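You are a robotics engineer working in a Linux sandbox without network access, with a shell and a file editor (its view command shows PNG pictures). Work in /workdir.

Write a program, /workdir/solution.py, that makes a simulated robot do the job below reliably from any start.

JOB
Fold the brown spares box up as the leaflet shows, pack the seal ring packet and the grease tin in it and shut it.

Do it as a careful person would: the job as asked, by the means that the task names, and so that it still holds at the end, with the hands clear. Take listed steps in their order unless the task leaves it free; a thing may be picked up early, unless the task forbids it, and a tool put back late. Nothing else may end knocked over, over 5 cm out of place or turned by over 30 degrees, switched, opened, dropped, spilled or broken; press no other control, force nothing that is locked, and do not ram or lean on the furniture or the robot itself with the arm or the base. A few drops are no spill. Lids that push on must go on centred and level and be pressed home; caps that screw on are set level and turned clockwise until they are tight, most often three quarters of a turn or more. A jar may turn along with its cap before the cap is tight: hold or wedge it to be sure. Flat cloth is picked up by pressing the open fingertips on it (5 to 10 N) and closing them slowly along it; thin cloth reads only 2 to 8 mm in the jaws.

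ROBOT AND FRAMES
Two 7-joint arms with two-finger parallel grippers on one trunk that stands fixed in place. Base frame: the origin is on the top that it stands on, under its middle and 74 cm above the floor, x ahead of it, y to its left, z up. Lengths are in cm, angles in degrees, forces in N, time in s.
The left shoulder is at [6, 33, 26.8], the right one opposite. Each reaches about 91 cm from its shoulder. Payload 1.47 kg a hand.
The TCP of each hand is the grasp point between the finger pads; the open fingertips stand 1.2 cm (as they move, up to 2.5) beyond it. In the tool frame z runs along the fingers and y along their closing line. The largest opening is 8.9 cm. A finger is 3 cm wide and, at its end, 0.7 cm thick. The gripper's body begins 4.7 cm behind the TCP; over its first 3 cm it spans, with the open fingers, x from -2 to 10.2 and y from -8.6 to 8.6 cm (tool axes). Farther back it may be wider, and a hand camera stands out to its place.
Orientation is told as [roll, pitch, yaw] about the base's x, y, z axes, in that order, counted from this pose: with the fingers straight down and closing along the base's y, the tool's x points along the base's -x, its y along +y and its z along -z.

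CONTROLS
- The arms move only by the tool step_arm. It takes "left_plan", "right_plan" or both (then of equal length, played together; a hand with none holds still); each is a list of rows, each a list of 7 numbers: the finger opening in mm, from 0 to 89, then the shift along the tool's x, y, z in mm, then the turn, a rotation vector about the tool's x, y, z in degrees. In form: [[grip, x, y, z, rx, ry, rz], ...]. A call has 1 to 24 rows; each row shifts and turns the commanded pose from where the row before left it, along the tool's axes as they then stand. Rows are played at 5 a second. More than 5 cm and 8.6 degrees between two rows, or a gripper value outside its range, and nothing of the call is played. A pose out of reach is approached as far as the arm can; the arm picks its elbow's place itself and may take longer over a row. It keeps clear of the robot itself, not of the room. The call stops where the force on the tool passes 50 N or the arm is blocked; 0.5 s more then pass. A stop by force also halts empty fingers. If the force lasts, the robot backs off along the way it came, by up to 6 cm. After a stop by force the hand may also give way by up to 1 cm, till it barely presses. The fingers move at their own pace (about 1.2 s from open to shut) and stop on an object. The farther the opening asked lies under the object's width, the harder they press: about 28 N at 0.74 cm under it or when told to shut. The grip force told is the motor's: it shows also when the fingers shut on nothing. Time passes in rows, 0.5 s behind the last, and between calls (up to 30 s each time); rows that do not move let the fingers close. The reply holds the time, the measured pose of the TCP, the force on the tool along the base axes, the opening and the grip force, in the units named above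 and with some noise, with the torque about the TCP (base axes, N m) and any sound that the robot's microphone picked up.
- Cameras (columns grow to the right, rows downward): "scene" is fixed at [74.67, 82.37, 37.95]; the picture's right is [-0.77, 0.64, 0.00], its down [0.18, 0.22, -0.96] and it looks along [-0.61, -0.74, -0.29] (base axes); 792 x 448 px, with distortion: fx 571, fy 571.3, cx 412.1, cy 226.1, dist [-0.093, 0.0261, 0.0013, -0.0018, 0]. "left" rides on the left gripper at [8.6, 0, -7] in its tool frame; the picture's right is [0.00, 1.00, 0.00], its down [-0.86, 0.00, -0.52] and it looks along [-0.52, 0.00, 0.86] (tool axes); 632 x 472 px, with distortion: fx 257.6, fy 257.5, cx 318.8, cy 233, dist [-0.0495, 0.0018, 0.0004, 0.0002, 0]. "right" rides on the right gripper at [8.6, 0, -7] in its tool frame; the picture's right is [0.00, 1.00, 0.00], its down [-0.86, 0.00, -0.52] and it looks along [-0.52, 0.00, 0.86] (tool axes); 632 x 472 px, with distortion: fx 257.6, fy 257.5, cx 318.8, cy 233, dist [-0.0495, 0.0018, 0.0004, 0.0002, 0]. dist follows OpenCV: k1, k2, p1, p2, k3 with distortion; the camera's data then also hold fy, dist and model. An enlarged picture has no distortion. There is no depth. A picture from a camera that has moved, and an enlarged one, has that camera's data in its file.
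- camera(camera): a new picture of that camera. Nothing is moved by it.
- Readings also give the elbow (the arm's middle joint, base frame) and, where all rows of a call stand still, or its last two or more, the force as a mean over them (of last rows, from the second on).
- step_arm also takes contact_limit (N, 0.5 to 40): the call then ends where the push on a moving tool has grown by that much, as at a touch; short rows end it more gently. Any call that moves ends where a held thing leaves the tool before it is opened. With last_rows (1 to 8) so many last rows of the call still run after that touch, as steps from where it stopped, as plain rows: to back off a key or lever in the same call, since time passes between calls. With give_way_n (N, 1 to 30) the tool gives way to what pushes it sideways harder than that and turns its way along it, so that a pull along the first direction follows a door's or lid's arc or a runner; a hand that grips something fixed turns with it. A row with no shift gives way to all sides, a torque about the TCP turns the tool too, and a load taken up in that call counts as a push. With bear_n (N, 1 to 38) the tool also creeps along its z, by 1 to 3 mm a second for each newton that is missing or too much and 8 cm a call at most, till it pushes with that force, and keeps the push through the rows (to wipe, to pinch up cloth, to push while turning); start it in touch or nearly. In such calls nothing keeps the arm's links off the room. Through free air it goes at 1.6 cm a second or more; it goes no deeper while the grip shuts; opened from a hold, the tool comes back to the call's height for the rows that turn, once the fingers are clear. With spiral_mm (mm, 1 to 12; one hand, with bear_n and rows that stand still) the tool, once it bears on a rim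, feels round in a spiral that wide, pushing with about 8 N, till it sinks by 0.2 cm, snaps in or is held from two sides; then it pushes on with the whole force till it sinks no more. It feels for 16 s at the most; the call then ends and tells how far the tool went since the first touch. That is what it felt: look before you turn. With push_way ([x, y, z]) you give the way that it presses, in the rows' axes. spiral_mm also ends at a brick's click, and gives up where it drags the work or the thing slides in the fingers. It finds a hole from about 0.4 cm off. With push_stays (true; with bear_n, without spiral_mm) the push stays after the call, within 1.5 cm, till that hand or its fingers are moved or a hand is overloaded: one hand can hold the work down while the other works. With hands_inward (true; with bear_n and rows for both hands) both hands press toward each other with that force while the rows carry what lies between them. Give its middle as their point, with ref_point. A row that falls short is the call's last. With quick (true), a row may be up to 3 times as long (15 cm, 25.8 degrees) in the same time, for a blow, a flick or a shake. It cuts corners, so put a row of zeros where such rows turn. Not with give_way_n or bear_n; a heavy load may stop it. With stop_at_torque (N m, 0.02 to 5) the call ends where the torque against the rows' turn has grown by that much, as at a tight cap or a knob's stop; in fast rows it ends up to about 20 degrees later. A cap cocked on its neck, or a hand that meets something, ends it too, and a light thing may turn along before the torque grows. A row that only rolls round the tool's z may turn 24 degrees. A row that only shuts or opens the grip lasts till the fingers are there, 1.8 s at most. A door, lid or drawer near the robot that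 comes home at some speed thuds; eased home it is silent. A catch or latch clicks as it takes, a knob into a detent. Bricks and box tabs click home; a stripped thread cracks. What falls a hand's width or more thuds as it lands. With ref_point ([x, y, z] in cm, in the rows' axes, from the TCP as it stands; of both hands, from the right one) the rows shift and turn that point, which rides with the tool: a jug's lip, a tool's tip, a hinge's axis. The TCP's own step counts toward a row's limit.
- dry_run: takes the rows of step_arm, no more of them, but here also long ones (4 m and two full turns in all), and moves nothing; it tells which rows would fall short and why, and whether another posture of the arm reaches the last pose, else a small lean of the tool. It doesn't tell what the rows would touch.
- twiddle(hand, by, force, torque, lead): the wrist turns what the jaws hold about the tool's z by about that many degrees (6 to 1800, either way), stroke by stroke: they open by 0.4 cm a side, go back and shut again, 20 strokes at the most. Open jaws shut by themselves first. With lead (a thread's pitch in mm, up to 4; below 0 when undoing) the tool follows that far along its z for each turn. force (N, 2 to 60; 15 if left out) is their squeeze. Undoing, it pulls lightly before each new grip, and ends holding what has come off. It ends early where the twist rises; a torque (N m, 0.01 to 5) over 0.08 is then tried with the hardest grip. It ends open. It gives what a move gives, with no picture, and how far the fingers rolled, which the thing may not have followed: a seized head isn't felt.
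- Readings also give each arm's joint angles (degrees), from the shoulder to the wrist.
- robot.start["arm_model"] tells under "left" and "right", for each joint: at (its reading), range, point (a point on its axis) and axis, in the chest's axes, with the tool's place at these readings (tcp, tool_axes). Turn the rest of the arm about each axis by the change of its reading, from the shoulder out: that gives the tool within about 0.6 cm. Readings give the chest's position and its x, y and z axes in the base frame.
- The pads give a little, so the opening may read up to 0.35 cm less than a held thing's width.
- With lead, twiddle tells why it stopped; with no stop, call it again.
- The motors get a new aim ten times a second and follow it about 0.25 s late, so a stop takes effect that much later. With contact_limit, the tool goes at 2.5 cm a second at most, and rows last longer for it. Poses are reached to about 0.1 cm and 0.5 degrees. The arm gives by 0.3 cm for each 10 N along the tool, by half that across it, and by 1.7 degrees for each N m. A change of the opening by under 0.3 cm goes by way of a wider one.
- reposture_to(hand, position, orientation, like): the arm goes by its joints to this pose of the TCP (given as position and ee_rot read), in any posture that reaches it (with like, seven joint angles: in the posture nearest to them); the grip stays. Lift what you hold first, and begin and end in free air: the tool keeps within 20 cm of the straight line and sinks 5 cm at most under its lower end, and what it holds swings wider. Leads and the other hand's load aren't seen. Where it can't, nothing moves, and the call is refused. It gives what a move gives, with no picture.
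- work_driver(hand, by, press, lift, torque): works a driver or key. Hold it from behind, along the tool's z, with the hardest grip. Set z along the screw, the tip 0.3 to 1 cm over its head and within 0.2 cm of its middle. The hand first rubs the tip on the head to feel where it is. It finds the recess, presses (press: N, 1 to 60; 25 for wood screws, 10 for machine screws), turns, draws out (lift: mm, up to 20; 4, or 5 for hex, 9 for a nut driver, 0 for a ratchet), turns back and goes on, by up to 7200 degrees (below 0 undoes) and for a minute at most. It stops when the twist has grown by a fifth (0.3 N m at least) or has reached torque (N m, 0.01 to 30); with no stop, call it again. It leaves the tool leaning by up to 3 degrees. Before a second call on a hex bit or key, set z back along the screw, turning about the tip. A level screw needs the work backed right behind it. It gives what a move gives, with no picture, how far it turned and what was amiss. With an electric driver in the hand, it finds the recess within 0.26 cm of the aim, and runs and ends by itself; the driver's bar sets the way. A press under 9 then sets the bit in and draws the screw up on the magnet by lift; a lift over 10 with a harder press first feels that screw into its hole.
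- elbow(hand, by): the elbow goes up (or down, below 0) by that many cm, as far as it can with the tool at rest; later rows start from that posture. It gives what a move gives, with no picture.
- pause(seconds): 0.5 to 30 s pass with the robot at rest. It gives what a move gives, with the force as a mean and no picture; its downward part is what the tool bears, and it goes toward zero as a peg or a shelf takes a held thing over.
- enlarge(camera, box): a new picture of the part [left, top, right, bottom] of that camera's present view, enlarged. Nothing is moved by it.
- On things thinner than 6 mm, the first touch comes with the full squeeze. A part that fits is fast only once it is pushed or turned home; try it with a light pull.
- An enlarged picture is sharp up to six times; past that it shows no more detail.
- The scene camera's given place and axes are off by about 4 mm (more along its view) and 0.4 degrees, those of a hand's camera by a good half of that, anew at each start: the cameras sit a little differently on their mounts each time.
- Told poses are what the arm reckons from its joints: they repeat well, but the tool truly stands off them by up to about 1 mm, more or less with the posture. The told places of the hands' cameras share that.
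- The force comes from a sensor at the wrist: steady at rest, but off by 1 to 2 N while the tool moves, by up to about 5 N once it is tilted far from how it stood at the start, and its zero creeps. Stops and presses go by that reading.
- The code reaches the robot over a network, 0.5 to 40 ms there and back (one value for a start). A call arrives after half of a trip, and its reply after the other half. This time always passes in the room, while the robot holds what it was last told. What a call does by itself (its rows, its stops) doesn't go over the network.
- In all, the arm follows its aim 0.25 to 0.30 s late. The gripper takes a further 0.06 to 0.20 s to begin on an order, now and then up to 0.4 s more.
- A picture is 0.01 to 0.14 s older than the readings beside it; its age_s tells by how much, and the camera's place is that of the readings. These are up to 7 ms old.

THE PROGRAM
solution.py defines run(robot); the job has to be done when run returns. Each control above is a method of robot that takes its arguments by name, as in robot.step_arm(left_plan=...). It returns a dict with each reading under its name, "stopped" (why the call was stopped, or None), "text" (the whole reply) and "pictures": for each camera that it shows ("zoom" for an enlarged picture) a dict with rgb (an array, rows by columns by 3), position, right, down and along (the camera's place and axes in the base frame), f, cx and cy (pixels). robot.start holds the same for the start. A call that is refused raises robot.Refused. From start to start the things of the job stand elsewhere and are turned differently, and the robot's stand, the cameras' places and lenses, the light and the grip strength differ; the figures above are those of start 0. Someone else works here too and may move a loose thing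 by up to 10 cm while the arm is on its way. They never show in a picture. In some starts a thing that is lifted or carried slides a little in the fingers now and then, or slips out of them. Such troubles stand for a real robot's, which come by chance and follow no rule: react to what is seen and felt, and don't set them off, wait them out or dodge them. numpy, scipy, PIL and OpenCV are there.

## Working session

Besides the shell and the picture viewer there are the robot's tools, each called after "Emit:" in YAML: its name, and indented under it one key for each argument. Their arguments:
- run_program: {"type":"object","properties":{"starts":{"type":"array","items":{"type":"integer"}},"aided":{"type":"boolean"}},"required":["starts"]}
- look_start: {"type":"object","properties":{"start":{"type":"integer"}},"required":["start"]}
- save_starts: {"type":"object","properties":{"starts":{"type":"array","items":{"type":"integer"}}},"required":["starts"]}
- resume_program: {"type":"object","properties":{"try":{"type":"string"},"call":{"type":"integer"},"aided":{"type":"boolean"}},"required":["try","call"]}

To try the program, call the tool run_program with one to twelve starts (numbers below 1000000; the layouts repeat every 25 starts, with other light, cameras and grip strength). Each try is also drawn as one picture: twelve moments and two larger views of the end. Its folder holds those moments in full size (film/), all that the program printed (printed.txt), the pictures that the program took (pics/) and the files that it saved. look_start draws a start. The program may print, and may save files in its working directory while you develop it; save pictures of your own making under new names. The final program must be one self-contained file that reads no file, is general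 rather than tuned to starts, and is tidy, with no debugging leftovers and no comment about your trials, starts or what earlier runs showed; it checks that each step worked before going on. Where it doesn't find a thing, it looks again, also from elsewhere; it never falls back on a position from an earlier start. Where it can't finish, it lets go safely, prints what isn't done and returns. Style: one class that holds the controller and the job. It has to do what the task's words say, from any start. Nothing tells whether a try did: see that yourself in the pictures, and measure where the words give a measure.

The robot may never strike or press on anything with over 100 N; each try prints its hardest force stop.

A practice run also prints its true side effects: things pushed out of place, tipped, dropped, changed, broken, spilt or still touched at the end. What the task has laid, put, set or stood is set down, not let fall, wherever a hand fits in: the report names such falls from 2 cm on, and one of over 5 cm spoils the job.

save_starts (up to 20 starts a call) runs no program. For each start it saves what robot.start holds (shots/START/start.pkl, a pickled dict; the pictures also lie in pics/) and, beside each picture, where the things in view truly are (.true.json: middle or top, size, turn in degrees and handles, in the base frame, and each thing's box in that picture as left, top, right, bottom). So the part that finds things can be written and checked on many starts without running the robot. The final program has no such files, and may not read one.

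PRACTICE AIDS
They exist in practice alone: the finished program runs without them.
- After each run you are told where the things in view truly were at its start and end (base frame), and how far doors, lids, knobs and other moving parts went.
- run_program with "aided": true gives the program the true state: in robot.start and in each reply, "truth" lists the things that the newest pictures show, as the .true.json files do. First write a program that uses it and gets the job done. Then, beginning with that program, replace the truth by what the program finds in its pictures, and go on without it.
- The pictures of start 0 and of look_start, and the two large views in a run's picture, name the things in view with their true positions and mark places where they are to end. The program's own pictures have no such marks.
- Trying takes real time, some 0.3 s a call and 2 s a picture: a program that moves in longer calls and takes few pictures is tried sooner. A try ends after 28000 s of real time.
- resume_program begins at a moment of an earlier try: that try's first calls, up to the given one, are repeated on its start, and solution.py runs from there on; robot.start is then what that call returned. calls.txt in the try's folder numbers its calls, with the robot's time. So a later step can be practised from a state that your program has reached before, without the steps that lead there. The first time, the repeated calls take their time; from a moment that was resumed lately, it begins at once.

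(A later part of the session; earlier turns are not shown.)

```bash
cd /workdir && sed -n '/def raise_back/,$p' src/f_fold.py
```

```text
    def raise_back(self):
        """Folds the back wall square to the base, by holding it down and tipping the tray up against it and back."""
        def pose(style, a, depth=0):
            corner = BACK_CREASE + turn(X, -a) @ (0, depth - 19.45, 3.2)
            return tool(corner + Z * max(0, 3 * sin(a - 75)), style[1], (style[0], -15), leading=Y)

        first = self.angle['base'] + self.angle['back wall']
        ways = [Way(style, [pose(style, first, -1.2), pose(style, 45), pose(style, 90), pose(style, 30)])
                for style in product((0, 12, 25), (-90, 90))]
        holders = [Way(None, [standing(tool(np.array([0, 12.4, CARD]), yaw, (lean, 26)))])
                   for lean in (0, 10) for yaw in (90, 45, 135, 0)]
        part, holder = yield [ways, holders]
        self.press(holder.hand, holder.path[0], 16)
        self.creased -= set(BACK_EARS)  # if they stand in the way, they are folded again
        path = self.swing(part.hand, [pose(part.style, a) for a in np.linspace(first, 90, 13)], 5)
        self.creased |= {'back wall', *BACK_EARS}
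        self.wait(2)
        self.move({part.hand: path[::-1]}, 1)
        self.wait(5)
        self.move({part.hand: part.path[:1]}, 1)

    def lay_open(self):
        """Presses the tray and the lid down, till both stay on the table."""
        for part in (yield [self.holders(0), self.holders(24.5)]):
            self.press(part.hand, part.path[0], 6)
        self.wait(6)
        self.angle.update(dict.fromkeys(SEESAW, 0))

    def fold_flap(self, name, angle):
        """Folds the flap to a little short of square: it then bears on the front wall and keeps the lid shut."""
        width = WIDTH[name]
        ways = [Way([style], [pusher(name, style, width + 1, .15), bending(name, style, 3.3, angle)[-1]],
                    2 * np.sign(style[0])) for lean in (0, 15, -15) for style in product((5, -5, 3, -3), (0, 180), [lean])]
        part, holder = yield [ways, [Way(None, poses, 2 * np.sign(poses[0].p[0]))
                                     for poses in self.pinches(WINGS, (24, 22, 20.5), (0, -15))]]
        if self.angle[name] < 25:
            self.raise_end(name, width, part, holder)
        else:
            self.pinch(holder)
        approach = pusher(name, part.style[0], 2, 2)
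        self.crease(name, angle, part.hand, [approach] + bending(name, part.style[0], 3.3, angle), 4)

    def shut(self):
        """Swings the lid over while the other hand backs the box, then guides the flap in behind the front wall."""
        def ridge(style, a):
            return pusher('back wall', style, 23.8 * cos(a) + .15, max(0, 23.8 * sin(a) - 2.8))

        def lid(style, a, r):
            leaning = np.interp(a, (50, 85), (0, -20)) * (r < 8)
            return pusher('back wall', style, .15 * sin(a) - r * cos(a), RIM + r * sin(a) + .15 * cos(a), leaning)

        def guide(style, v, z):
            return pusher('front wall', style, -9.65 - v, z, inward=-20)

        first = np.clip(self.angle['back wall'] + self.angle['lid'] * .77 - 3, 6, 90)
        styles = [(along, 0, lean) for lean in (0, 12, 28) for along in (0, 3)]
        ways = [Way(style, [shifted(ridge(style, first), Y * 2.5), ridge(style, 90), lid(style, 85, 3.5), lid(style, 8, 6),
                            lid(style, 0, 15)]) for style in styles[:4]]
        guides = [Way(style, [guide(style, v, z) for v, z in ((-11, 4.3), (-9.9, 4.3), (-9.9, 4.3), (-8, 6.9), (-19, 9))])
                  for style in styles]
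        part, backer = yield [ways, guides]
        style = part.style
        self.move({backer.hand: backer.path[:2], part.hand: part.path[:1]})
        self.swing(part.hand, [ridge(style, a) for a in np.arange(first, 32, 5)], 7)
        up = [ridge(style, a) for a in np.linspace(max(first, 40), 90, 7)] + [lid(style, 78, 15.5)]
        over = [lid(style, a, r) for a, r in np.linspace((85, 3.5), (22, 6), 10)]
        self.angle.update({'back wall': 55, 'lid': 30})
        if self.move({part.hand: up + over}, contact_limit=15):
            self.creased -= set(WINGS)
            raise RuntimeError('a wing does not go in')
        self.move({backer.hand: [guide(backer.style, v, z) for v, z in ((-12, 4.3), (-12, 6.9), (-8, 6.9))]}, .6)
        self.move({part.hand: [lid(style, 8, 6)]}, .15)
        self.move({backer.hand: [guide(backer.style, -10, 7), backer.path[-1]]}, 1)
        self.move({part.hand: [lid(style, 1, 6)]}, .15)
        if self.force(part.hand)[2] > 12:
            raise RuntimeError('the lid does not go down')
        self.move({part.hand: [lid(style, 10, 6), lid(style, 7, 15), part.path[-1]]}, .6)
        self.nudge({part.hand: -Z}, 4, 12, .6)
        self.wait(6)
        self.angle.update({'back wall': 89, 'lid': 91, 'flap': 89})
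```

```bash
cd /workdir && wc -l src/* && cat src/f_fold.py
```

```text
  308 src/a_geo.py
   97 src/b_arm.py
  169 src/c_mov.py
  181 src/d_plan.py
  235 src/e_vis.py
  297 src/f_fold.py
  235 src/g_pack.py
  108 src/h_job.py
 1630 total
    # ---- Folding ----
    # Each action first yields the ways in which its two roles can be played. It is resumed with the parts chosen, once
    # the hands stand just above their first poses.

    def holders(self, middle, *creases):
        """The role of pressing the box down near a point of its middle line, while these creases are folded."""
        spots = ((0, 3, 0, 10), (0, 5, 0, 10), (0, 0, 0, 0), (0, 3, 15, 10), (2, 3, 25, 0), (0, 0, 15, 10), (0, 3, 0, 20),
                 (1, 5, 20, 22), (-2, 4, -10, 10))
        poses = [standing(tool(np.array([u, middle + e * v, CARD]), yaw, (lean_u, e * lean_v)))
                 for u, v, lean_u, lean_v in spots for e in (1, -1) for yaw in (e * 90, 0 if u >= 0 else 180)]
        ways = [Way(None, [pose]) for pose in poses if self.over_table(pose)]
        return self.off_card(ways, 1, creases) if creases else ways

    def off_card(self, ways, count, creases=()):
        """The ways in whose first `count` poses the hand keeps off the raised card."""
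        card = self.raised_points(creases)
        return [way for way in ways
                if all(gap(hand_balls(pose.g) @ pose.R.T + pose.p, RADII[HAND], card, 0) > .4 for pose in way.path[:count])]

    def over_table(self, pose):
        return self.table[cells(tips_of(self.world(pose))[:2] + ring(2, 4))].all()

    def pinches(self, names, places, leans):
        """Pairs of poses with the open fingers astride a raised panel: as it leans now, and as it stands upright."""
        for name, lean, v, yaw in product(names, leans, places, (90, -90)):
            yield [tool(PANELS[name].out * (PANELS[name].hinge + overhang / 2) + (0, v, 1.3), yaw, (0, lean),
                        32 + 10 * abs(overhang)) for overhang in (WIDTH[name] * cos(self.angle[name]), 0)]

    def pinch(self, part):
        self.move({part.hand: part.path[:2]}, .6)
        if not 1.2 < self.grip(part.hand, 0) < 8:
            raise RuntimeError('the fingers missed the card')

    def raise_pair(self, names):
        """Squeezes two opposite edges till both creases give, then pushes each panel upright against the other hand."""
        def go(pairs, *path):
            self.move({part.hand: [pusher(name, part.style, *spot) for spot in path] for name, part in pairs}, .4)

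        width, flat = WIDTH[names[0]], [name for name in names if self.angle[name] < 15]
        beside, wide = (width * cos(min(map(self.angle.get, names))) + 1, -.1, 6), (width + 2.8, 0, 10)
        stages = beside, *[wide] * bool(flat), (width - .4, 0), (0, 3), (width - .4, .3)
        pairs = list(zip(names, (yield [[Way(style, [pusher(name, style, *spot) for spot in stages], 2 * style[0])
                                         for style in pusher_styles(name)] for name in names])))
        go(pairs, beside)
        if flat:
            together = {part.hand: -PANELS[name].out for name, part in pairs}
            radius = beside[0] - self.nudge(together, 28 if len(flat) == 2 else 36, 19, 8 - 2.2 * len(flat))
            go([pair for pair in pairs if pair[0] in flat], (radius, 1, 4), (radius - .2, width * .46))
            self.wait(2)
            go(pairs, (wide[0], width * .46, wide[2]), wide, (width - .4, 0))
        for name, part in sorted(pairs, key=lambda pair: -self.angle[pair[0]]):
            arc = [(width * cos(a) - np.interp(a, (20, 50, 90), (1.2, .8, -.1)), max(0, width * sin(a) - 1.2))
                   for a in np.linspace(np.clip(self.angle[name], 14, 60), 90, 14)]
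            go([(name, part)], *arc, (.15, .1))
        self.wait(5)
        go(pairs, stages[-1])
        self.angle.update({name: 86 if name in self.creased else 50 for name in names})

    def overfold(self, name, angle):
        """Bends a raised panel well past upright, so that it springs back to about upright."""
        radius = WIDTH[name] * .755

        def path(style):
            approach = [pusher(name, style, r, z) for r, z in ((5.5, 1.5), (3, 2), (1.2, radius - .6))]
            return approach + bending(name, style, radius, angle)

        holders = self.holders(24.5 * (name in WINGS), name)
        part, holder = yield [[Way(style, path(style)[::3], style[0] / 10) for style in pusher_styles(name)],
                              [way._replace(key=tips_of(way.path[0])[1] / 10) for way in holders]]
        self.press(holder.hand, holder.path[0], 20)
        self.crease(name, angle, part.hand, path(part.style), 6)

    def crease(self, name, angle, hand, path, seconds):
        """Bends a panel along a path to an angle, holds it so that the crease sets, and eases off again."""
        self.move({hand: path[:-2] + between(path[-3], path[-2], 3) + between(path[-2], path[-1], 3)}, 1)
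        self.wait(seconds)
        self.move({hand: path[:-9:-1]})
        self.angle[name] = SET_SHARE * angle
        self.creased.add(name)

    def fold_ear(self, name, angle):
        """Sweeps an ear round its upright crease into the box."""
        (s, e), wall = np.sign(PANELS[name].outline[0]), self.angle[PANELS[name].parent]
        up, out = np.array([(s * cos(wall), 0, sin(wall)), (s * sin(wall), 0, -cos(wall))])

        def pose(style, a):
            lean, follow, yaw = style
            along, behind = e * cos(a) * Y - sin(a) * out, e * sin(a) * Y + cos(a) * out
            on_ear = tool((s * 9.15, e * 9.3, .15) + 3.2 * up + 4.3 * along, yaw + follow * s * e * a, lean)
            beside = shifted(on_ear, 1.9 * on_ear.R[:, 2] + behind * (abs(behind @ on_ear.R) @ (1.5, .9, 1.9)))
            return shifted(beside, Z * max(0, standing(tool(Z * .7, yaw, lean)).p[2] - beside.p[2]))

        sweep = np.linspace(self.angle[name] - np.clip(self.angle[name], 0, 17) - 30, angle, 13)
        styles = product(((0, 0), (12 + 4 * s, 0), (8 + 4 * s, 12 * e)), (0, .5), range(0, 360, 45))
        part, holder = yield [[Way(style, [pose(style, a) for a in sweep[::3]]) for style in styles], self.holders(0, name)]
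        self.press(holder.hand, holder.path[0], 13)
        self.crease(name, angle, part.hand, [pose(part.style, a) for a in sweep], 3)

    def square_sides(self):
        """Holds each side upright for a while, since folding the ears has made them sag."""
        for part in (yield [[Way(None, [astride] * 2) for astride, _ in self.pinches([name], (0, 3, -3, 6, -6), (0, 10, -10))]
                            for name in SIDES]):
            self.pinch(part)
            self.wait(4)
            self.grip(part.hand, part.path[0].g)
        self.angle.update(dict.fromkeys(SIDES, 86))
        self.squared = True

    def raise_end(self, name, width, part, holder):
        """Turns up an end of the blank: one hand lifts the box a little, and lowers it as the other pushes on the edge."""
        self.pinch(holder)
        grasp = self.here(holder.hand)
        self.move({holder.hand: [shifted(grasp, 2 * Z)], part.hand: part.path[:1]}, 1)
        self.move({part.hand: [pusher(name, part.style[0], width, .15)]}, .4)
        if self.nudge({part.hand: -PANELS[name].out}, 5.5, 9, 1.6) > 1.5:
            raise RuntimeError('the edge of the card was not felt')
        arc = [pusher(name, part.style[0], width * cos(a) - np.interp(a, (30, 90), (.6, 0)),
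                      width * sin(a) + np.interp(a, (0, 25), (.2, -1.4))) for a in range(5, 91, 5)]
        self.move({part.hand: arc, holder.hand: [shifted(grasp, z * Z) for z in np.linspace(1.6, 0, 5)]})

    def roll_front(self):
        """Raises the front wall, rolls it over the ears and pinches the inner wall down against it."""
        def over(style):
            arc = [(a, np.interp(a, (120, 150), (2.3, 1.9)), 1) for a in range(90, 171, 10)] + [(163, 2.5, 1), (180, 4.3, 0)]
            return [pusher('front wall', (style[0] * aside, *style[1:]), r * cos(a), RIM + r * sin(a)) for a, r, aside in arc]

        if 'wall top' in self.creased:
            return (yield from self.catch_front())
        ways = []
        for lean, along, yaw, spun in product((0, 15), (5, -5), (0, 180), (0, 180)):
            style, jaws = (along, yaw, lean), partial(astride_front, (spun, lean))
            path = [pusher('front wall', style, 12.2, .15), *over(style)[-2:], jaws(-4, 5.6, 0), jaws(2, 5.6, 60), jaws(-.5, .7, 0)]
            ways.append(Way((style, jaws), path, 2 * np.sign(along)))
        grasps = [Way(None, [*poses, tool(np.array([0, 18, CARD]), heading(poses[0].R[:, 0]))], 2 * np.sign(poses[0].p[0]))
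                  for poses in self.pinches(SIDES, (4, 6, 2), (0, 15))]
        part, holder = yield [ways, [grasp for grasp in grasps if self.over_table(grasp.path[-1])]]
        hand, (style, jaws), (beside, _, on_lid) = part.hand, part.style, holder.path
        if self.angle['front wall'] < 15:
            self.raise_end('front wall', 11.2, part, holder)
            path = over(style)[:-2]
        else:
            self.pinch(holder)
            edge = (4, 2.5), (.15, 4.1), (.1, 5.9), (-.6, 6.1), (-1.9, 5.9)
            path = [pusher('front wall', (0, *style[1:]), r, z) for r, z in edge]
        self.angle.update(zip(FRONT, (50, 45, 15)))
        self.move({hand: path}, 1)
        self.nudge({hand: -Z}, 25, 30, 1)
        self.wait(3)
        self.creased.add('wall top')
        self.move({hand: over(style)[-2:]}, 1)
        self.grip(holder.hand, beside.g)
        self.move({holder.hand: [beside, shifted(beside, 6 * Z), shifted(on_lid, 7 * Z), shifted(on_lid, Z)]}, 2)
        self.press(holder.hand, on_lid, 15)
        self.move({hand: [jaws(opening / 10 - 4, 5.6, opening) for opening in range(0, 61, 6)]})
        self.tuck_front(hand, jaws, (1.7, 4.2, 55), (1.1, 3.7, 47))

    def catch_front(self):
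        """Takes a front wall that has sprung back half rolled between the open fingers, and rolls it on."""
        stages = (5.7, 1.4, 89, 45), (.1, 4, 89, 45), (.1, 4, 64, 45), (.1, 4.1, 54, 30), (.1, 4.1, 47, 15), (-.5, .7, 0)
        styles = [partial(astride_front, style) for style in product((0, 180), (0, 15, -15))]
        part, holder = yield [[Way(jaws, [jaws(*stage) for stage in stages]) for jaws in styles], self.holders(20, *FRONT)]
        self.press(holder.hand, holder.path[0], 15)
        self.move({part.hand: part.path[:1]}, .6)
        self.tuck_front(part.hand, part.style, *stages[1:-1], (.3, 3.8, 42))

    def tuck_front(self, hand, jaws, *first):
        """Bends the inner wall down with the inner finger, while the outer one keeps the front wall up."""
        self.clicks = 0
        for stage in *first, (.5, 3.2, 39), (.1, 2, 35), (.5, .7, 35), (0, .7, 20), (-.5, .7, 0):
            self.move({hand: [jaws(*stage)]}, .4)
            if self.force(hand)[2] > 20:
                raise RuntimeError('an ear is in the way')
        self.double_up(hand)

    def double_up(self, hand):
        """Pinches the rolled wall flat. Its tabs drag on the base, so that may take several goes."""
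        for _ in range(9):
            if self.grip(hand, 0) < 11:
                break
            self.grip(hand, self.measured(hand).g + 4)
        if not 5 < self.grip(hand, 0) < 15:
            raise RuntimeError('the front wall is not doubled up')
        self.wait(2)
        self.angle.update(dict.fromkeys(SIDES + FRONT + FRONT_EARS, 90))

    def lock_front(self):
        """Presses on the doubled wall till both its tabs have clicked into the base."""
        ways = [Way(None, [tool(np.array([0, -9.2, z]), yaw, opening=34) for z in (1, 7)]
                    + [tool(np.array([u, -9.2, 6.5]), yaw) for u in (0, -4, 4)]) for yaw in (0, 180)]
        part, _ = yield [ways, self.idle()]
        hand, (astride, above, *tops) = part.hand, part.path
        self.double_up(hand)
        self.grip(hand, astride.g)
        self.move({hand: [above]}, 2)
        self.grip(hand, 0)
        for top in filter(self.over_table, tops):
            self.move({hand: [top, shifted(top, Z * -.6)]}, .5)
            self.nudge({hand: -Z}, 15, 30, 1.2)
            self.move({hand: [top]}, .5)
            if self.clicks >= 2:
                break
        self.locked = self.clicks > 0

    def swing(self, hand, poses, newtons):
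        """Swings the tray or the lid round the back crease, by friction: the fingers keep pushing toward the crease."""
        depth, path = 0, []
        for pose in poses:
            inward = (BACK_CREASE - pose.p) * (0, 1, 1)
            inward /= length(inward)
            self.move({hand: [shifted(pose, inward * depth)]}, 1)
            depth += self.nudge({hand: inward}, newtons, 30, .6 if path else 2)
            path.append(self.here(hand))
            if depth > 2.8:
                raise RuntimeError('the card does not follow')
        return path

    def raise_back(self):
        """Folds the back wall square to the base, by holding it down and tipping the tray up against it and back."""
        def pose(style, a, depth=0):
            corner = BACK_CREASE + turn(X, -a) @ (0, depth - 19.45, 3.2)
            return tool(corner + Z * max(0, 3 * sin(a - 75)), style[1], (style[0], -15), leading=Y)

        first = self.angle['base'] + self.angle['back wall']
        ways = [Way(style, [pose(style, first, -1.2), pose(style, 45), pose(style, 90), pose(style, 30)])
                for style in product((0, 12, 25), (-90, 90))]
        holders = [Way(None, [standing(tool(np.array([0, 12.4, CARD]), yaw, (lean, 26)))])
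                   for lean in (0, 10) for yaw in (90, 45, 135, 0)]
        part, holder = yield [ways, holders]
        self.press(holder.hand, holder.path[0], 16)
        self.creased -= set(BACK_EARS)  # if they stand in the way, they are folded again
        path = self.swing(part.hand, [pose(part.style, a) for a in np.linspace(first, 90, 13)], 5)
        self.creased |= {'back wall', *BACK_EARS}
        self.wait(2)
        self.move({part.hand: path[::-1]}, 1)
        self.wait(5)
        self.move({part.hand: part.path[:1]}, 1)

    def lay_open(self):
        """Presses the tray and the lid down, till both stay on the table."""
        for part in (yield [self.holders(0), self.holders(24.5)]):
            self.press(part.hand, part.path[0], 6)
        self.wait(6)
        self.angle.update(dict.fromkeys(SEESAW, 0))

    def fold_flap(self, name, angle):
        """Folds the flap to a little short of square: it then bears on the front wall and keeps the lid shut."""
        width = WIDTH[name]
        ways = [Way([style], [pusher(name, style, width + 1, .15), bending(name, style, 3.3, angle)[-1]],
                    2 * np.sign(style[0])) for lean in (0, 15, -15) for style in product((5, -5, 3, -3), (0, 180), [lean])]
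        part, holder = yield [ways, [Way(None, poses, 2 * np.sign(poses[0].p[0]))
                                     for poses in self.pinches(WINGS, (24, 22, 20.5), (0, -15))]]
        if self.angle[name] < 25:
            self.raise_end(name, width, part, holder)
        else:
            self.pinch(holder)
        approach = pusher(name, part.style[0], 2, 2)
        self.crease(name, angle, part.hand, [approach] + bending(name, part.style[0], 3.3, angle), 4)

    def shut(self):
        """Swings the lid over while the other hand backs the box, then guides the flap in behind the front wall."""
        def ridge(style, a):
            return pusher('back wall', style, 23.8 * cos(a) + .15, max(0, 23.8 * sin(a) - 2.8))

        def lid(style, a, r):
            leaning = np.interp(a, (50, 85), (0, -20)) * (r < 8)
            return pusher('back wall', style, .15 * sin(a) - r * cos(a), RIM + r * sin(a) + .15 * cos(a), leaning)

        def guide(style, v, z):
            return pusher('front wall', style, -9.65 - v, z, inward=-20)

        first = np.clip(self.angle['back wall'] + self.angle['lid'] * .77 - 3, 6, 90)
        styles = [(along, 0, lean) for lean in (0, 12, 28) for along in (0, 3)]
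        ways = [Way(style, [shifted(ridge(style, first), Y * 2.5), ridge(style, 90), lid(style, 85, 3.5), lid(style, 8, 6),
                            lid(style, 0, 15)]) for style in styles[:4]]
        guides = [Way(style, [guide(style, v, z) for v, z in ((-11, 4.3), (-9.9, 4.3), (-9.9, 4.3), (-8, 6.9), (-19, 9))])
                  for style in styles]
        part, backer = yield [ways, guides]
        style = part.style
        self.move({backer.hand: backer.path[:2], part.hand: part.path[:1]})
        self.swing(part.hand, [ridge(style, a) for a in np.arange(first, 32, 5)], 7)
        up = [ridge(style, a) for a in np.linspace(max(first, 40), 90, 7)] + [lid(style, 78, 15.5)]
        over = [lid(style, a, r) for a, r in np.linspace((85, 3.5), (22, 6), 10)]
        self.angle.update({'back wall': 55, 'lid': 30})
        if self.move({part.hand: up + over}, contact_limit=15):
            self.creased -= set(WINGS)
            raise RuntimeError('a wing does not go in')
        self.move({backer.hand: [guide(backer.style, v, z) for v, z in ((-12, 4.3), (-12, 6.9), (-8, 6.9))]}, .6)
        self.move({part.hand: [lid(style, 8, 6)]}, .15)
        self.move({backer.hand: [guide(backer.style, -10, 7), backer.path[-1]]}, 1)
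        self.move({part.hand: [lid(style, 1, 6)]}, .15)
        if self.force(part.hand)[2] > 12:
            raise RuntimeError('the lid does not go down')
        self.move({part.hand: [lid(style, 10, 6), lid(style, 7, 15), part.path[-1]]}, .6)
        self.nudge({part.hand: -Z}, 4, 12, .6)
        self.wait(6)
        self.angle.update({'back wall': 89, 'lid': 91, 'flap': 89})
```

```bash
cd /workdir && cat src/h_job.py
```

```text
    # ---- The job ----

    def folded(self, names, angle):
        return all(self.angle[name] > angle for name in names)

    def is_shut(self):
        return self.angle['back wall'] + self.angle['lid'] > 175

    def stowed(self, name):
        return name in self.packed - self.slipped

    def stands(self, name, angle):
        """Whether a panel's crease is set. A side whose ears are in can't be bent any farther."""
        return name in self.creased and self.angle[name] > angle or any(PANELS[ear].parent == name for ear in self.creased)

    def steps(self):
        """The leaflet's steps, with the packing before the last one."""
        def raising(label, names):
            return Step(f'raise the {label}', partial(self.folded, names, 33), partial(self.raise_pair, names), names)

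        def setting(name, action, angle, least, *also):
            return Step(f'fold the {name}', partial(self.stands, name, least), partial(action, name, angle), (name, *also))

        return [
            Step('set the leaflet back', lambda: length(self.setback()) < 3, lambda: self.shift_leaflet(self.setback())),
            raising('sides', SIDES),
            *(setting(name, self.overfold, 150, 68) for name in SIDES),
            *(setting(name, self.fold_ear, 153, 76, PANELS[name].parent) for name in FRONT_EARS),
            *(setting(name, self.fold_ear, 165, 80, PANELS[name].parent) for name in BACK_EARS),
            Step('square the sides', lambda: self.squared, self.square_sides, SIDES),
            Step('roll the front wall over', partial(self.folded, FRONT[:1], 70), self.roll_front, FRONT + SIDES),
            Step('lock the front wall', lambda: self.locked, self.lock_front, FRONT[:1]),
            Step('fold the back wall up', lambda: 'back wall' in self.creased, self.raise_back, SEESAW),
            Step('lay the lid open', lambda: sum(map(self.angle.get, SEESAW)) < 5 or self.folded(WINGS, 33), self.lay_open,
                 SEESAW),
            raising('wings', WINGS),
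            *(setting(name, self.overfold, 161, 75) for name in WINGS),
            setting('flap', self.fold_flap, 129, 45),
            *(Step(f'pack the {name}', partial(self.stowed, name),
                   partial(self.carry, name, partial(self.free_spots, name)), item=name) for name in ITEMS),
            Step('shut the lid', self.is_shut, self.shut, ('lid', 'flap')),
            Step('make way for the leaflet', lambda: length(self.out_of_the_way() - self.place) < 1.5, self.make_way),
            Step('put the leaflet back', lambda: self.leaflet_home is None or length((self.leaflet_home - self.leaflet)[:2]) < 2.5,
                 lambda: self.shift_leaflet(self.leaflet_home - self.leaflet))]

    def prepare(self, action):
        """Plans an action. Returns the room for it, the action as it waits for its parts, its roles and the parts."""
        roles = next(action)
        room, parts = self.plan(roles)
        return room, action, roles, parts

    def attempt(self, step, may_move):
        """Gets ready for a step, makes sure that nothing has been moved meanwhile, and carries it out."""
        for tolerance in .05, .05, .12, .2, .4, .6:
            if step.item:
                self.search(step.item)
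            if step.done():
                return
            self.map_room([step.item])
            room, action, roles, parts = self.prepare(step.action())
            if step.item and self.cramped(step.item, room):
                drawing = self.prepare(self.draw_out(step.item))
                if drawing[0] > min(room, 0):
                    room, action, roles, parts = drawing
            if may_move and not self.well_placed(self.place, step.creases):
                room = -9
            if may_move and room < ENOUGH and self.angle['back wall'] < 45:
                may_move, place = False, self.better_place(step, room)
                if place is not None:
                    self.move_box(place)
                    continue
            parts = self.engage(roles, parts)
            if self.undisturbed(step, tolerance) and self.descend(parts, step) and self.undisturbed(step, tolerance):
                with suppress(StopIteration):
                    action.send(parts)
                return
            self.retreat()
        raise RuntimeError('things are not where they were seen')

    def work(self, steps, most):
        """Attempts the first step that the pictures don't show as done, till none is left."""
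        tries = Counter()
        while step := next((step for step in steps if not step.done()), None):
            if tries[step.label] == most:
                raise RuntimeError(f'could not {step.label}')
            if not tries[step.label]:
                self.tried = []
            tries[step.label] += 1
            try:
                self.attempt(step, step.creases and tries[step.label] <= 2)
            except (RuntimeError, self.robot.Refused) as trouble:
                print(f'Trying to {step.label}: {trouble}.')
            self.inspect(step.creases)

    def run(self):
        steps = self.steps()
        try:
            self.retreat()
            self.survey()
            self.work(steps, 6)
            print('The box is folded, packed and shut.')
        except (RuntimeError, self.robot.Refused) as trouble:
            self.retreat()
            print(f'Stopped: {trouble}. Not done:', '; '.join(step.label for step in steps if not step.done()))


def run(robot):
    BoxPacker(robot).run()
```

```bash
cd /workdir && cat src/e_vis.py
```

```text
    # ---- Moving the leaflet ----

    def setback(self):
        """How the leaflet should be shifted and turned, if it leaves the blank no room and the table lets it go back."""
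        if self.leaflet is None or sin(self.leaflet[2]) > 0 or self.is_shut():
            return 0 * X
        x, y = placed(points_on(LEAFLET_FOOT), self.leaflet).T
        back = min(WORK_DEPTH + 8, GRID[self.table][:, 0].max() - LEAFLET_FOOT[:, 1].max() - 1.5) - self.leaflet[0]
        return np.array([max(back, 0), 0, 270 - self.leaflet[2]]) * ((x < WORK_DEPTH) & (abs(y) < 27)).any()

    def shift_leaflet(self, by):
        """Takes the leaflet's stand between both hands, and slides and turns it."""
        def beside(side, yaw, lean, out):
            tips = np.r_[placed(np.array([(out * side, 1.5)]), self.leaflet)[0], 2]
            return self.local(tool(tips, self.leaflet[2] + yaw, lean * side * along))

        def carried(pose, share):
            (p, R, opening), turning = self.world(pose), turn(Z, by[2] * share)
            return self.local(Pose(foot + by * (share, share, 0) + turning @ (p - foot), turning @ R, opening))

        foot, along = self.leaflet * (1, 1, 0), turn(Z, self.leaflet[2])[:, 0]
        parts = yield [[Way(-side * along, [beside(side, yaw, lean, 23.7), carried(beside(side, yaw, lean, 29.7), 1)])
                        for lean in (20, 30) for yaw in (-90, 90)] for side in (1, -1)]
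        inward = {part.hand: part.style @ self.frame(self.place)[0] for part in parts}
        if self.leaflet_home is None:
            self.leaflet_home = self.leaflet
        if not self.move({hand: [shifted(self.here(hand), 3 * way)] for hand, way in inward.items()}, .15, contact_limit=3):
            raise RuntimeError('the stand was not felt')
        self.nudge(inward, 4, 19, 1.2)
        self.move({hand: [carried(self.here(hand), k / 4) for k in range(1, 5)] for hand in HANDS}, contact_limit=10)
        self.leaflet = self.leaflet + by
        self.move({hand: [shifted(self.here(hand), -2.5 * way)] for hand, way in inward.items()}, 1)

    def out_of_the_way(self):
        """The nearest place of the shut box that leaves room to put the leaflet back."""
        if self.leaflet_home is None:
            return self.place
        places = self.place + sorted(product(range(-15, 1), range(-15, 16, 3), [0]), key=length)
        off_stand = distance_to(covered([placed(LEAFLET_FOOT, self.leaflet_home)]))
        room = off_stand[cells(self.lying(self.box_points(), places))].min(1)
        return places[np.minimum(room, self.card_off_posts(places)).clip(max=2).argmax()]

    def make_way(self):
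        """Draws the shut box out of the leaflet's way."""
        place, poses = self.out_of_the_way(), [tool(Z * (RIM - .2), yaw) for yaw in range(0, 360, 90)]
        yield from self.draw([Way(None, [pose, self.moved(pose, place)]) for pose in poses], 5)
        self.place = place

    # ---- Seeing ----

    def picture(self, hand):
        """A hand camera's view: per pixel, the evidence for card, table and each item, and none where the robot is."""
        shot = self.robot.camera(camera=hand)['pictures'][hand]
        view = SimpleNamespace(position=np.array(shot['position']), mount=self.mount[hand],
                               axes=np.array([shot['right'], shot['down'], shot['along']]),
                               focus=np.array([shot['f'], shot.get('fy', shot['f'])]),
                               centre=np.array([shot['cx'], shot['cy']]), seen=np.ones(shot['rgb'].shape[:2], bool))
        log = np.log(cv2.GaussianBlur(shot['rgb'].astype('f'), (0, 0), .8) + 4)
        log -= self.white.setdefault(hand, white_of(log))
        lens = np.r_[np.c_[np.diag(view.focus), view.centre], [Z]]
        red, green, blue = cv2.split(cv2.undistort(log, lens, np.array(shot.get('dist', np.zeros(5)), float)))
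        warmth, greenness, window = red - blue, green - (red + blue) / 2, np.ones((7, 7))
        warm, cold = np.minimum(cv2.dilate(warmth, window), .48), cv2.erode(warmth, window)
        card = np.clip((warmth - np.minimum((warm + cold) / 2, .31)) / np.maximum((warm - cold) / 2, .08), -1, 1)
        card[(warm < .34) | (green < -1.6) | (abs(greenness - .07) > .13)] = -1
        table = (abs(warmth + .39) < .2) & (abs(greenness) < .075) & (green > -1.6)
        greenish = (greenness > np.where(green > -1.6, .04, .2)) & (warmth < .15) & ~table
        tin = ndimage.binary_dilation(greenish & (greenness > .11), iterations=40, mask=greenish)  # its lid may glare
        coloured = table | tin | (card > 0) | (warm > .34) & (cold < -.2)
        view.seen[405:] = False
        view.seen = view.seen & (silhouette(view, self.robot_discs(view)) == 0) | coloured
        paper = ~coloured & (green > -.6)
        rays = at_height((np.indices(paper.shape[::-1]).T - view.centre) / view.focus, 1) @ view.axes
        steep = rays[..., 2] < -sin(33) * length(rays)  # seen at a slant, thin things look as broad as the packet
        evidence = {'card': card, 'table': table * 2. - 1, 'grease tin': tin * 2. - 1,
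                    'seal ring packet': (paper - 1. * coloured) * steep, 'leaflet': paper - 1. * table}
        view.evidence = {kind: (values * view.seen).astype('f') for kind, values in evidence.items()}
        return self.without_leaflet(view)

    def robot_discs(self, view):
        """The outlines of the robot's balls and feet as a camera sees them."""
        discs = [slab(ring(FLANGE + .5, 16) + self.arm[hand].foot, 1.5) for hand in HANDS]
        for *centre, radius in np.concatenate([POLE_BALLS] + [self.body(hand, radii=RADII) for hand in HANDS]):
            ray, radius = centre - view.position, radius + .7
            if length(ray) > radius + 1 and ray @ view.axes[2] > .25 * length(ray):
                across = np.linalg.svd(ray[None])[2][1:]
                discs.append(centre + ring(radius / np.sqrt(1 - (radius / length(ray)) ** 2), 12) @ across)
        return discs

    def without_leaflet(self, view):
        """The view without the misleading evidence of the leaflet's paper and drawings."""
        if self.leaflet is not None:
            board = silhouette(view, [at_height(placed(LEAFLET, self.leaflet), LEAFLET[:, 1] * LEAFLET_SLOPE)]) > 0
            patches, _ = ndimage.label(view.evidence['card'] > 0)
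            view.evidence['card'][board & ~np.isin(patches, patches[~board])] = -1
            view.evidence['seal ring packet'][board] = view.evidence['table'][board] = 0
        return view

    def follow_leaflet(self, views):
        """Finds the leaflet anew if its paper no longer meets the table where it did. Returns the views without it."""
        if self.leaflet is not None:
            paper, points = from_above(views, 'leaflet', 0) * self.table, points_on(band(-2.6, 2.6, 24.6, 24.6))
            expected = np.where((points[:, 1] > 0) & (abs(points[:, 0]) < 21), 1, -1)
            shifts = np.array(list(product(range(-11, 12), range(-11, 12), range(-12, 13, 2))))
            agreement = np.minimum(paper[cells(placed(points, self.leaflet + shifts))] * expected, .05).sum(1)
            self.leaflet = self.leaflet + shifts[(agreement - abs(shifts) @ (.7, .7, .5) - 8 * shifts.any(1)).argmax()]
        return [self.without_leaflet(view) for view in views]

    def look(self, yaws=(0, 180), places=(-7, 22), height=29, pitch=15):
        """Brings both hand cameras over the box, or over places along it, and returns their views."""
        out = max(0, 21 - self.place[0])
        self.engage([[Way(yaw, [tool(np.array([out + u - 6.5 * cos(yaw), v, height]), yaw, (-pitch * cos(yaw), 0), 89)])
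                      for u in offsets for yaw in yaws] for v, offsets in zip(places, ((-2, 3, 8), (3, 8)))])
        return [self.picture(hand) for hand in HANDS]

    def box_solids(self, place, angles):
        frames, (axes, origin) = panel_frames(angles), self.frame(place)
        return [(slab(panel.outline, CARD) @ frames[name][0].T + frames[name][1]) @ axes.T + origin
                for name, panel in PANELS.items()]

    def fit_box(self, views, creases):
        """The box's place, its lean and the angles of the named creases that fit the views best.

        What the views don't show stays as it is expected."""
        creases = dict.fromkeys(SEESAW * ('back wall' in self.creased) + creases)
        start = np.r_[self.place, [self.angle[name] for name in creases]]
        steps, least = np.r_[1, 1, 2, np.full(len(creases), 8)], [-60 * name.endswith(' ear') for name in creases]

        def state(values):
            return values[:3], {**self.angle, **dict(zip(creases, np.clip(values[3:], least, 130)))}

        def score(values):
            return support(views, 'card', self.box_solids(*state(values))) - 15 * abs((values - start) / steps).sum()

        values = np.r_[climb(lambda first: score(np.r_[first, start[3:]]), start[:3], steps[:3], 1), start[3:]]
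        span = min(2, len(creases))
        for k in range(len(creases) - span + 1):
            values = max([values] + [np.r_[values[:3 + k], angles, values[3 + k + span:]] for angles in
                                     product(*(range(low, 105, 15) for low in least[k:k + span]))], key=score)
        return state(climb(score, values, steps, 4))

    def share_of(self, views, kind):
        """The share of the box's expected outline in which `kind` is seen."""
        solids = self.box_solids(self.place, self.angle)
        inside = np.concatenate([view.evidence[kind][silhouette(view, solids) > 0] for view in views])
        return inside.clip(0).sum() / (abs(inside).sum() + 300)

    def survey(self):
        """Finds the blank, the table and the leaflet; the blank seen from two sides shows how the cameras sit."""
        for height in (34, 42):
            views = self.look((180,), (-20, 20), height, 35) + self.look((0,), (-20, 20), height)
            outlines = [panel.outline for panel in PANELS.values()]
            share, place = best_match(from_above(views, 'card', CARD), outlines, [], range(-90, 270, 5))
            if share > .6:
                break
        else:
            raise RuntimeError('no flat box blank is in sight')

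        def score(values):
            self.mount['left'][:], self.mount['right'][:] = values[3:6], values[6:]
            solids = self.box_solids(values[:3], self.angle)
            return support(views, 'card', solids) - 100 * (values[3:] ** 2).sum()

        values = climb(score, np.r_[place, np.zeros(6)], np.r_[.4, .4, 1, np.full(6, .2)], 3)
        score(values)
        self.place, self.mirror = values[:3], np.sign(cos(values[2]))
        blank = covered(self.box_solids(self.place, self.angle))
        bare = from_above(views, 'table', 0)
        table = ndimage.binary_opening(bare > 0, iterations=3)
        patches, _ = ndimage.label(table | ndimage.binary_dilation(blank, iterations=4))
        top = GRID[table & (patches == patches[cells(self.place)])]
        self.table = ((GRID >= top.min(0)) & (GRID <= top.max(0))).all(-1)
        paper = np.where(ndimage.binary_dilation(blank), -1, -bare) * self.table
        share, place = best_match(paper, [band(0, 3, 21, 21)], [band(-2, 3, 26, 26)], range(0, 360, 2))
        self.leaflet = place if share > .25 else None
        self.find_items(self.follow_leaflet(views))
        items = covered([placed(ITEMS[name] * 1.6, place) for name, place in self.items.items() if place is not None])
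        things, _ = ndimage.label(~(table | ndimage.binary_dilation(blank, iterations=3) | items))
        self.bare = (things == 0) | (np.bincount(things.ravel())[things] < 20)
        y = GRID[..., 1]
        beside = self.table.any(1, keepdims=True) & (abs(y) > 40)
        ends = self.table & ((y < min(top[:, 1].min() + 13, -50)) | (y > max(top[:, 1].max() - 13, 50)))
        taken = ~self.bare & ((from_above(views, 'table', 0) < 0) & beside | ends)
        on_table, off_table = (ndimage.binary_dilation(ndimage.binary_erosion(taken & part, iterations=7), iterations=17,
                                                       mask=~self.bare) for part in (self.table, ~self.table))
        self.clutter = np.where(on_table, 34, 15 * off_table)

    def inspect(self, creases):
        """Measures where the box and the items are, how the box leans and how far the named creases are folded."""
        for height in (29, 40, 34):
            self.retreat()
            with suppress(RuntimeError, self.robot.Refused):
                views = self.follow_leaflet(self.look(height=height))
                self.place, self.angle = self.fit_box(views, creases)
                if self.share_of(views, 'card') > .86:
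                    return self.find_items(views)
        raise RuntimeError('the box is not in sight')

    def find_item(self, views, name):
        """The item's place in these views, or None."""
        outline = ITEMS[name]
        turns = range(0, 180, 10) if len(outline) == 4 else [0]
        evidence = from_above(views, name, ITEM_HEIGHT) * self.table
        share, place = best_match(evidence, [outline], [outline * 1.4], turns)
        if share < .6:
            return None
        return climb(lambda at: support(views, name, [slab(placed(outline, at), ITEM_HEIGHT)]), place, (.4, .4, 4), 3)

    def find_items(self, views):
        """Notes where the items are seen. One that may be hidden keeps its place, unless bare table is seen there."""
        for view, name in product(views, ITEMS):
            hidden = silhouette(view, self.box_solids(self.place, self.angle)[1:]) > 0
            view.evidence[name][hidden & (view.evidence[name] < 0)] = 0
        for name, before in self.items.items():
            place = self.find_item(views, name)
            if place is not None:
                self.items[name] = place
                self.packed.discard(name)
                if self.locked and abs(self.in_box_frame(place)[:2]).max() < 7:
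                    self.packed.add(name)
            elif before is not None and name not in self.packed:
                if from_above(views, 'table', 0)[covered([placed(ITEMS[name], before)])].mean() > .4:
                    self.items[name] = None

    def undisturbed(self, step, tolerance):
        """Whether a glance shows the box, and the item to be taken, where they were; if not, they are found anew."""
        views, before = [self.picture(hand) for hand in HANDS], self.items.get(step.item)
        if self.share_of(views, 'table') > tolerance:
            self.inspect(step.creases)
            return False
        if not step.item:
            return True
        self.find_items(views)
        return not step.done() and self.items[step.item] is not None and length((self.items[step.item] - before)[:2]) < .7
```

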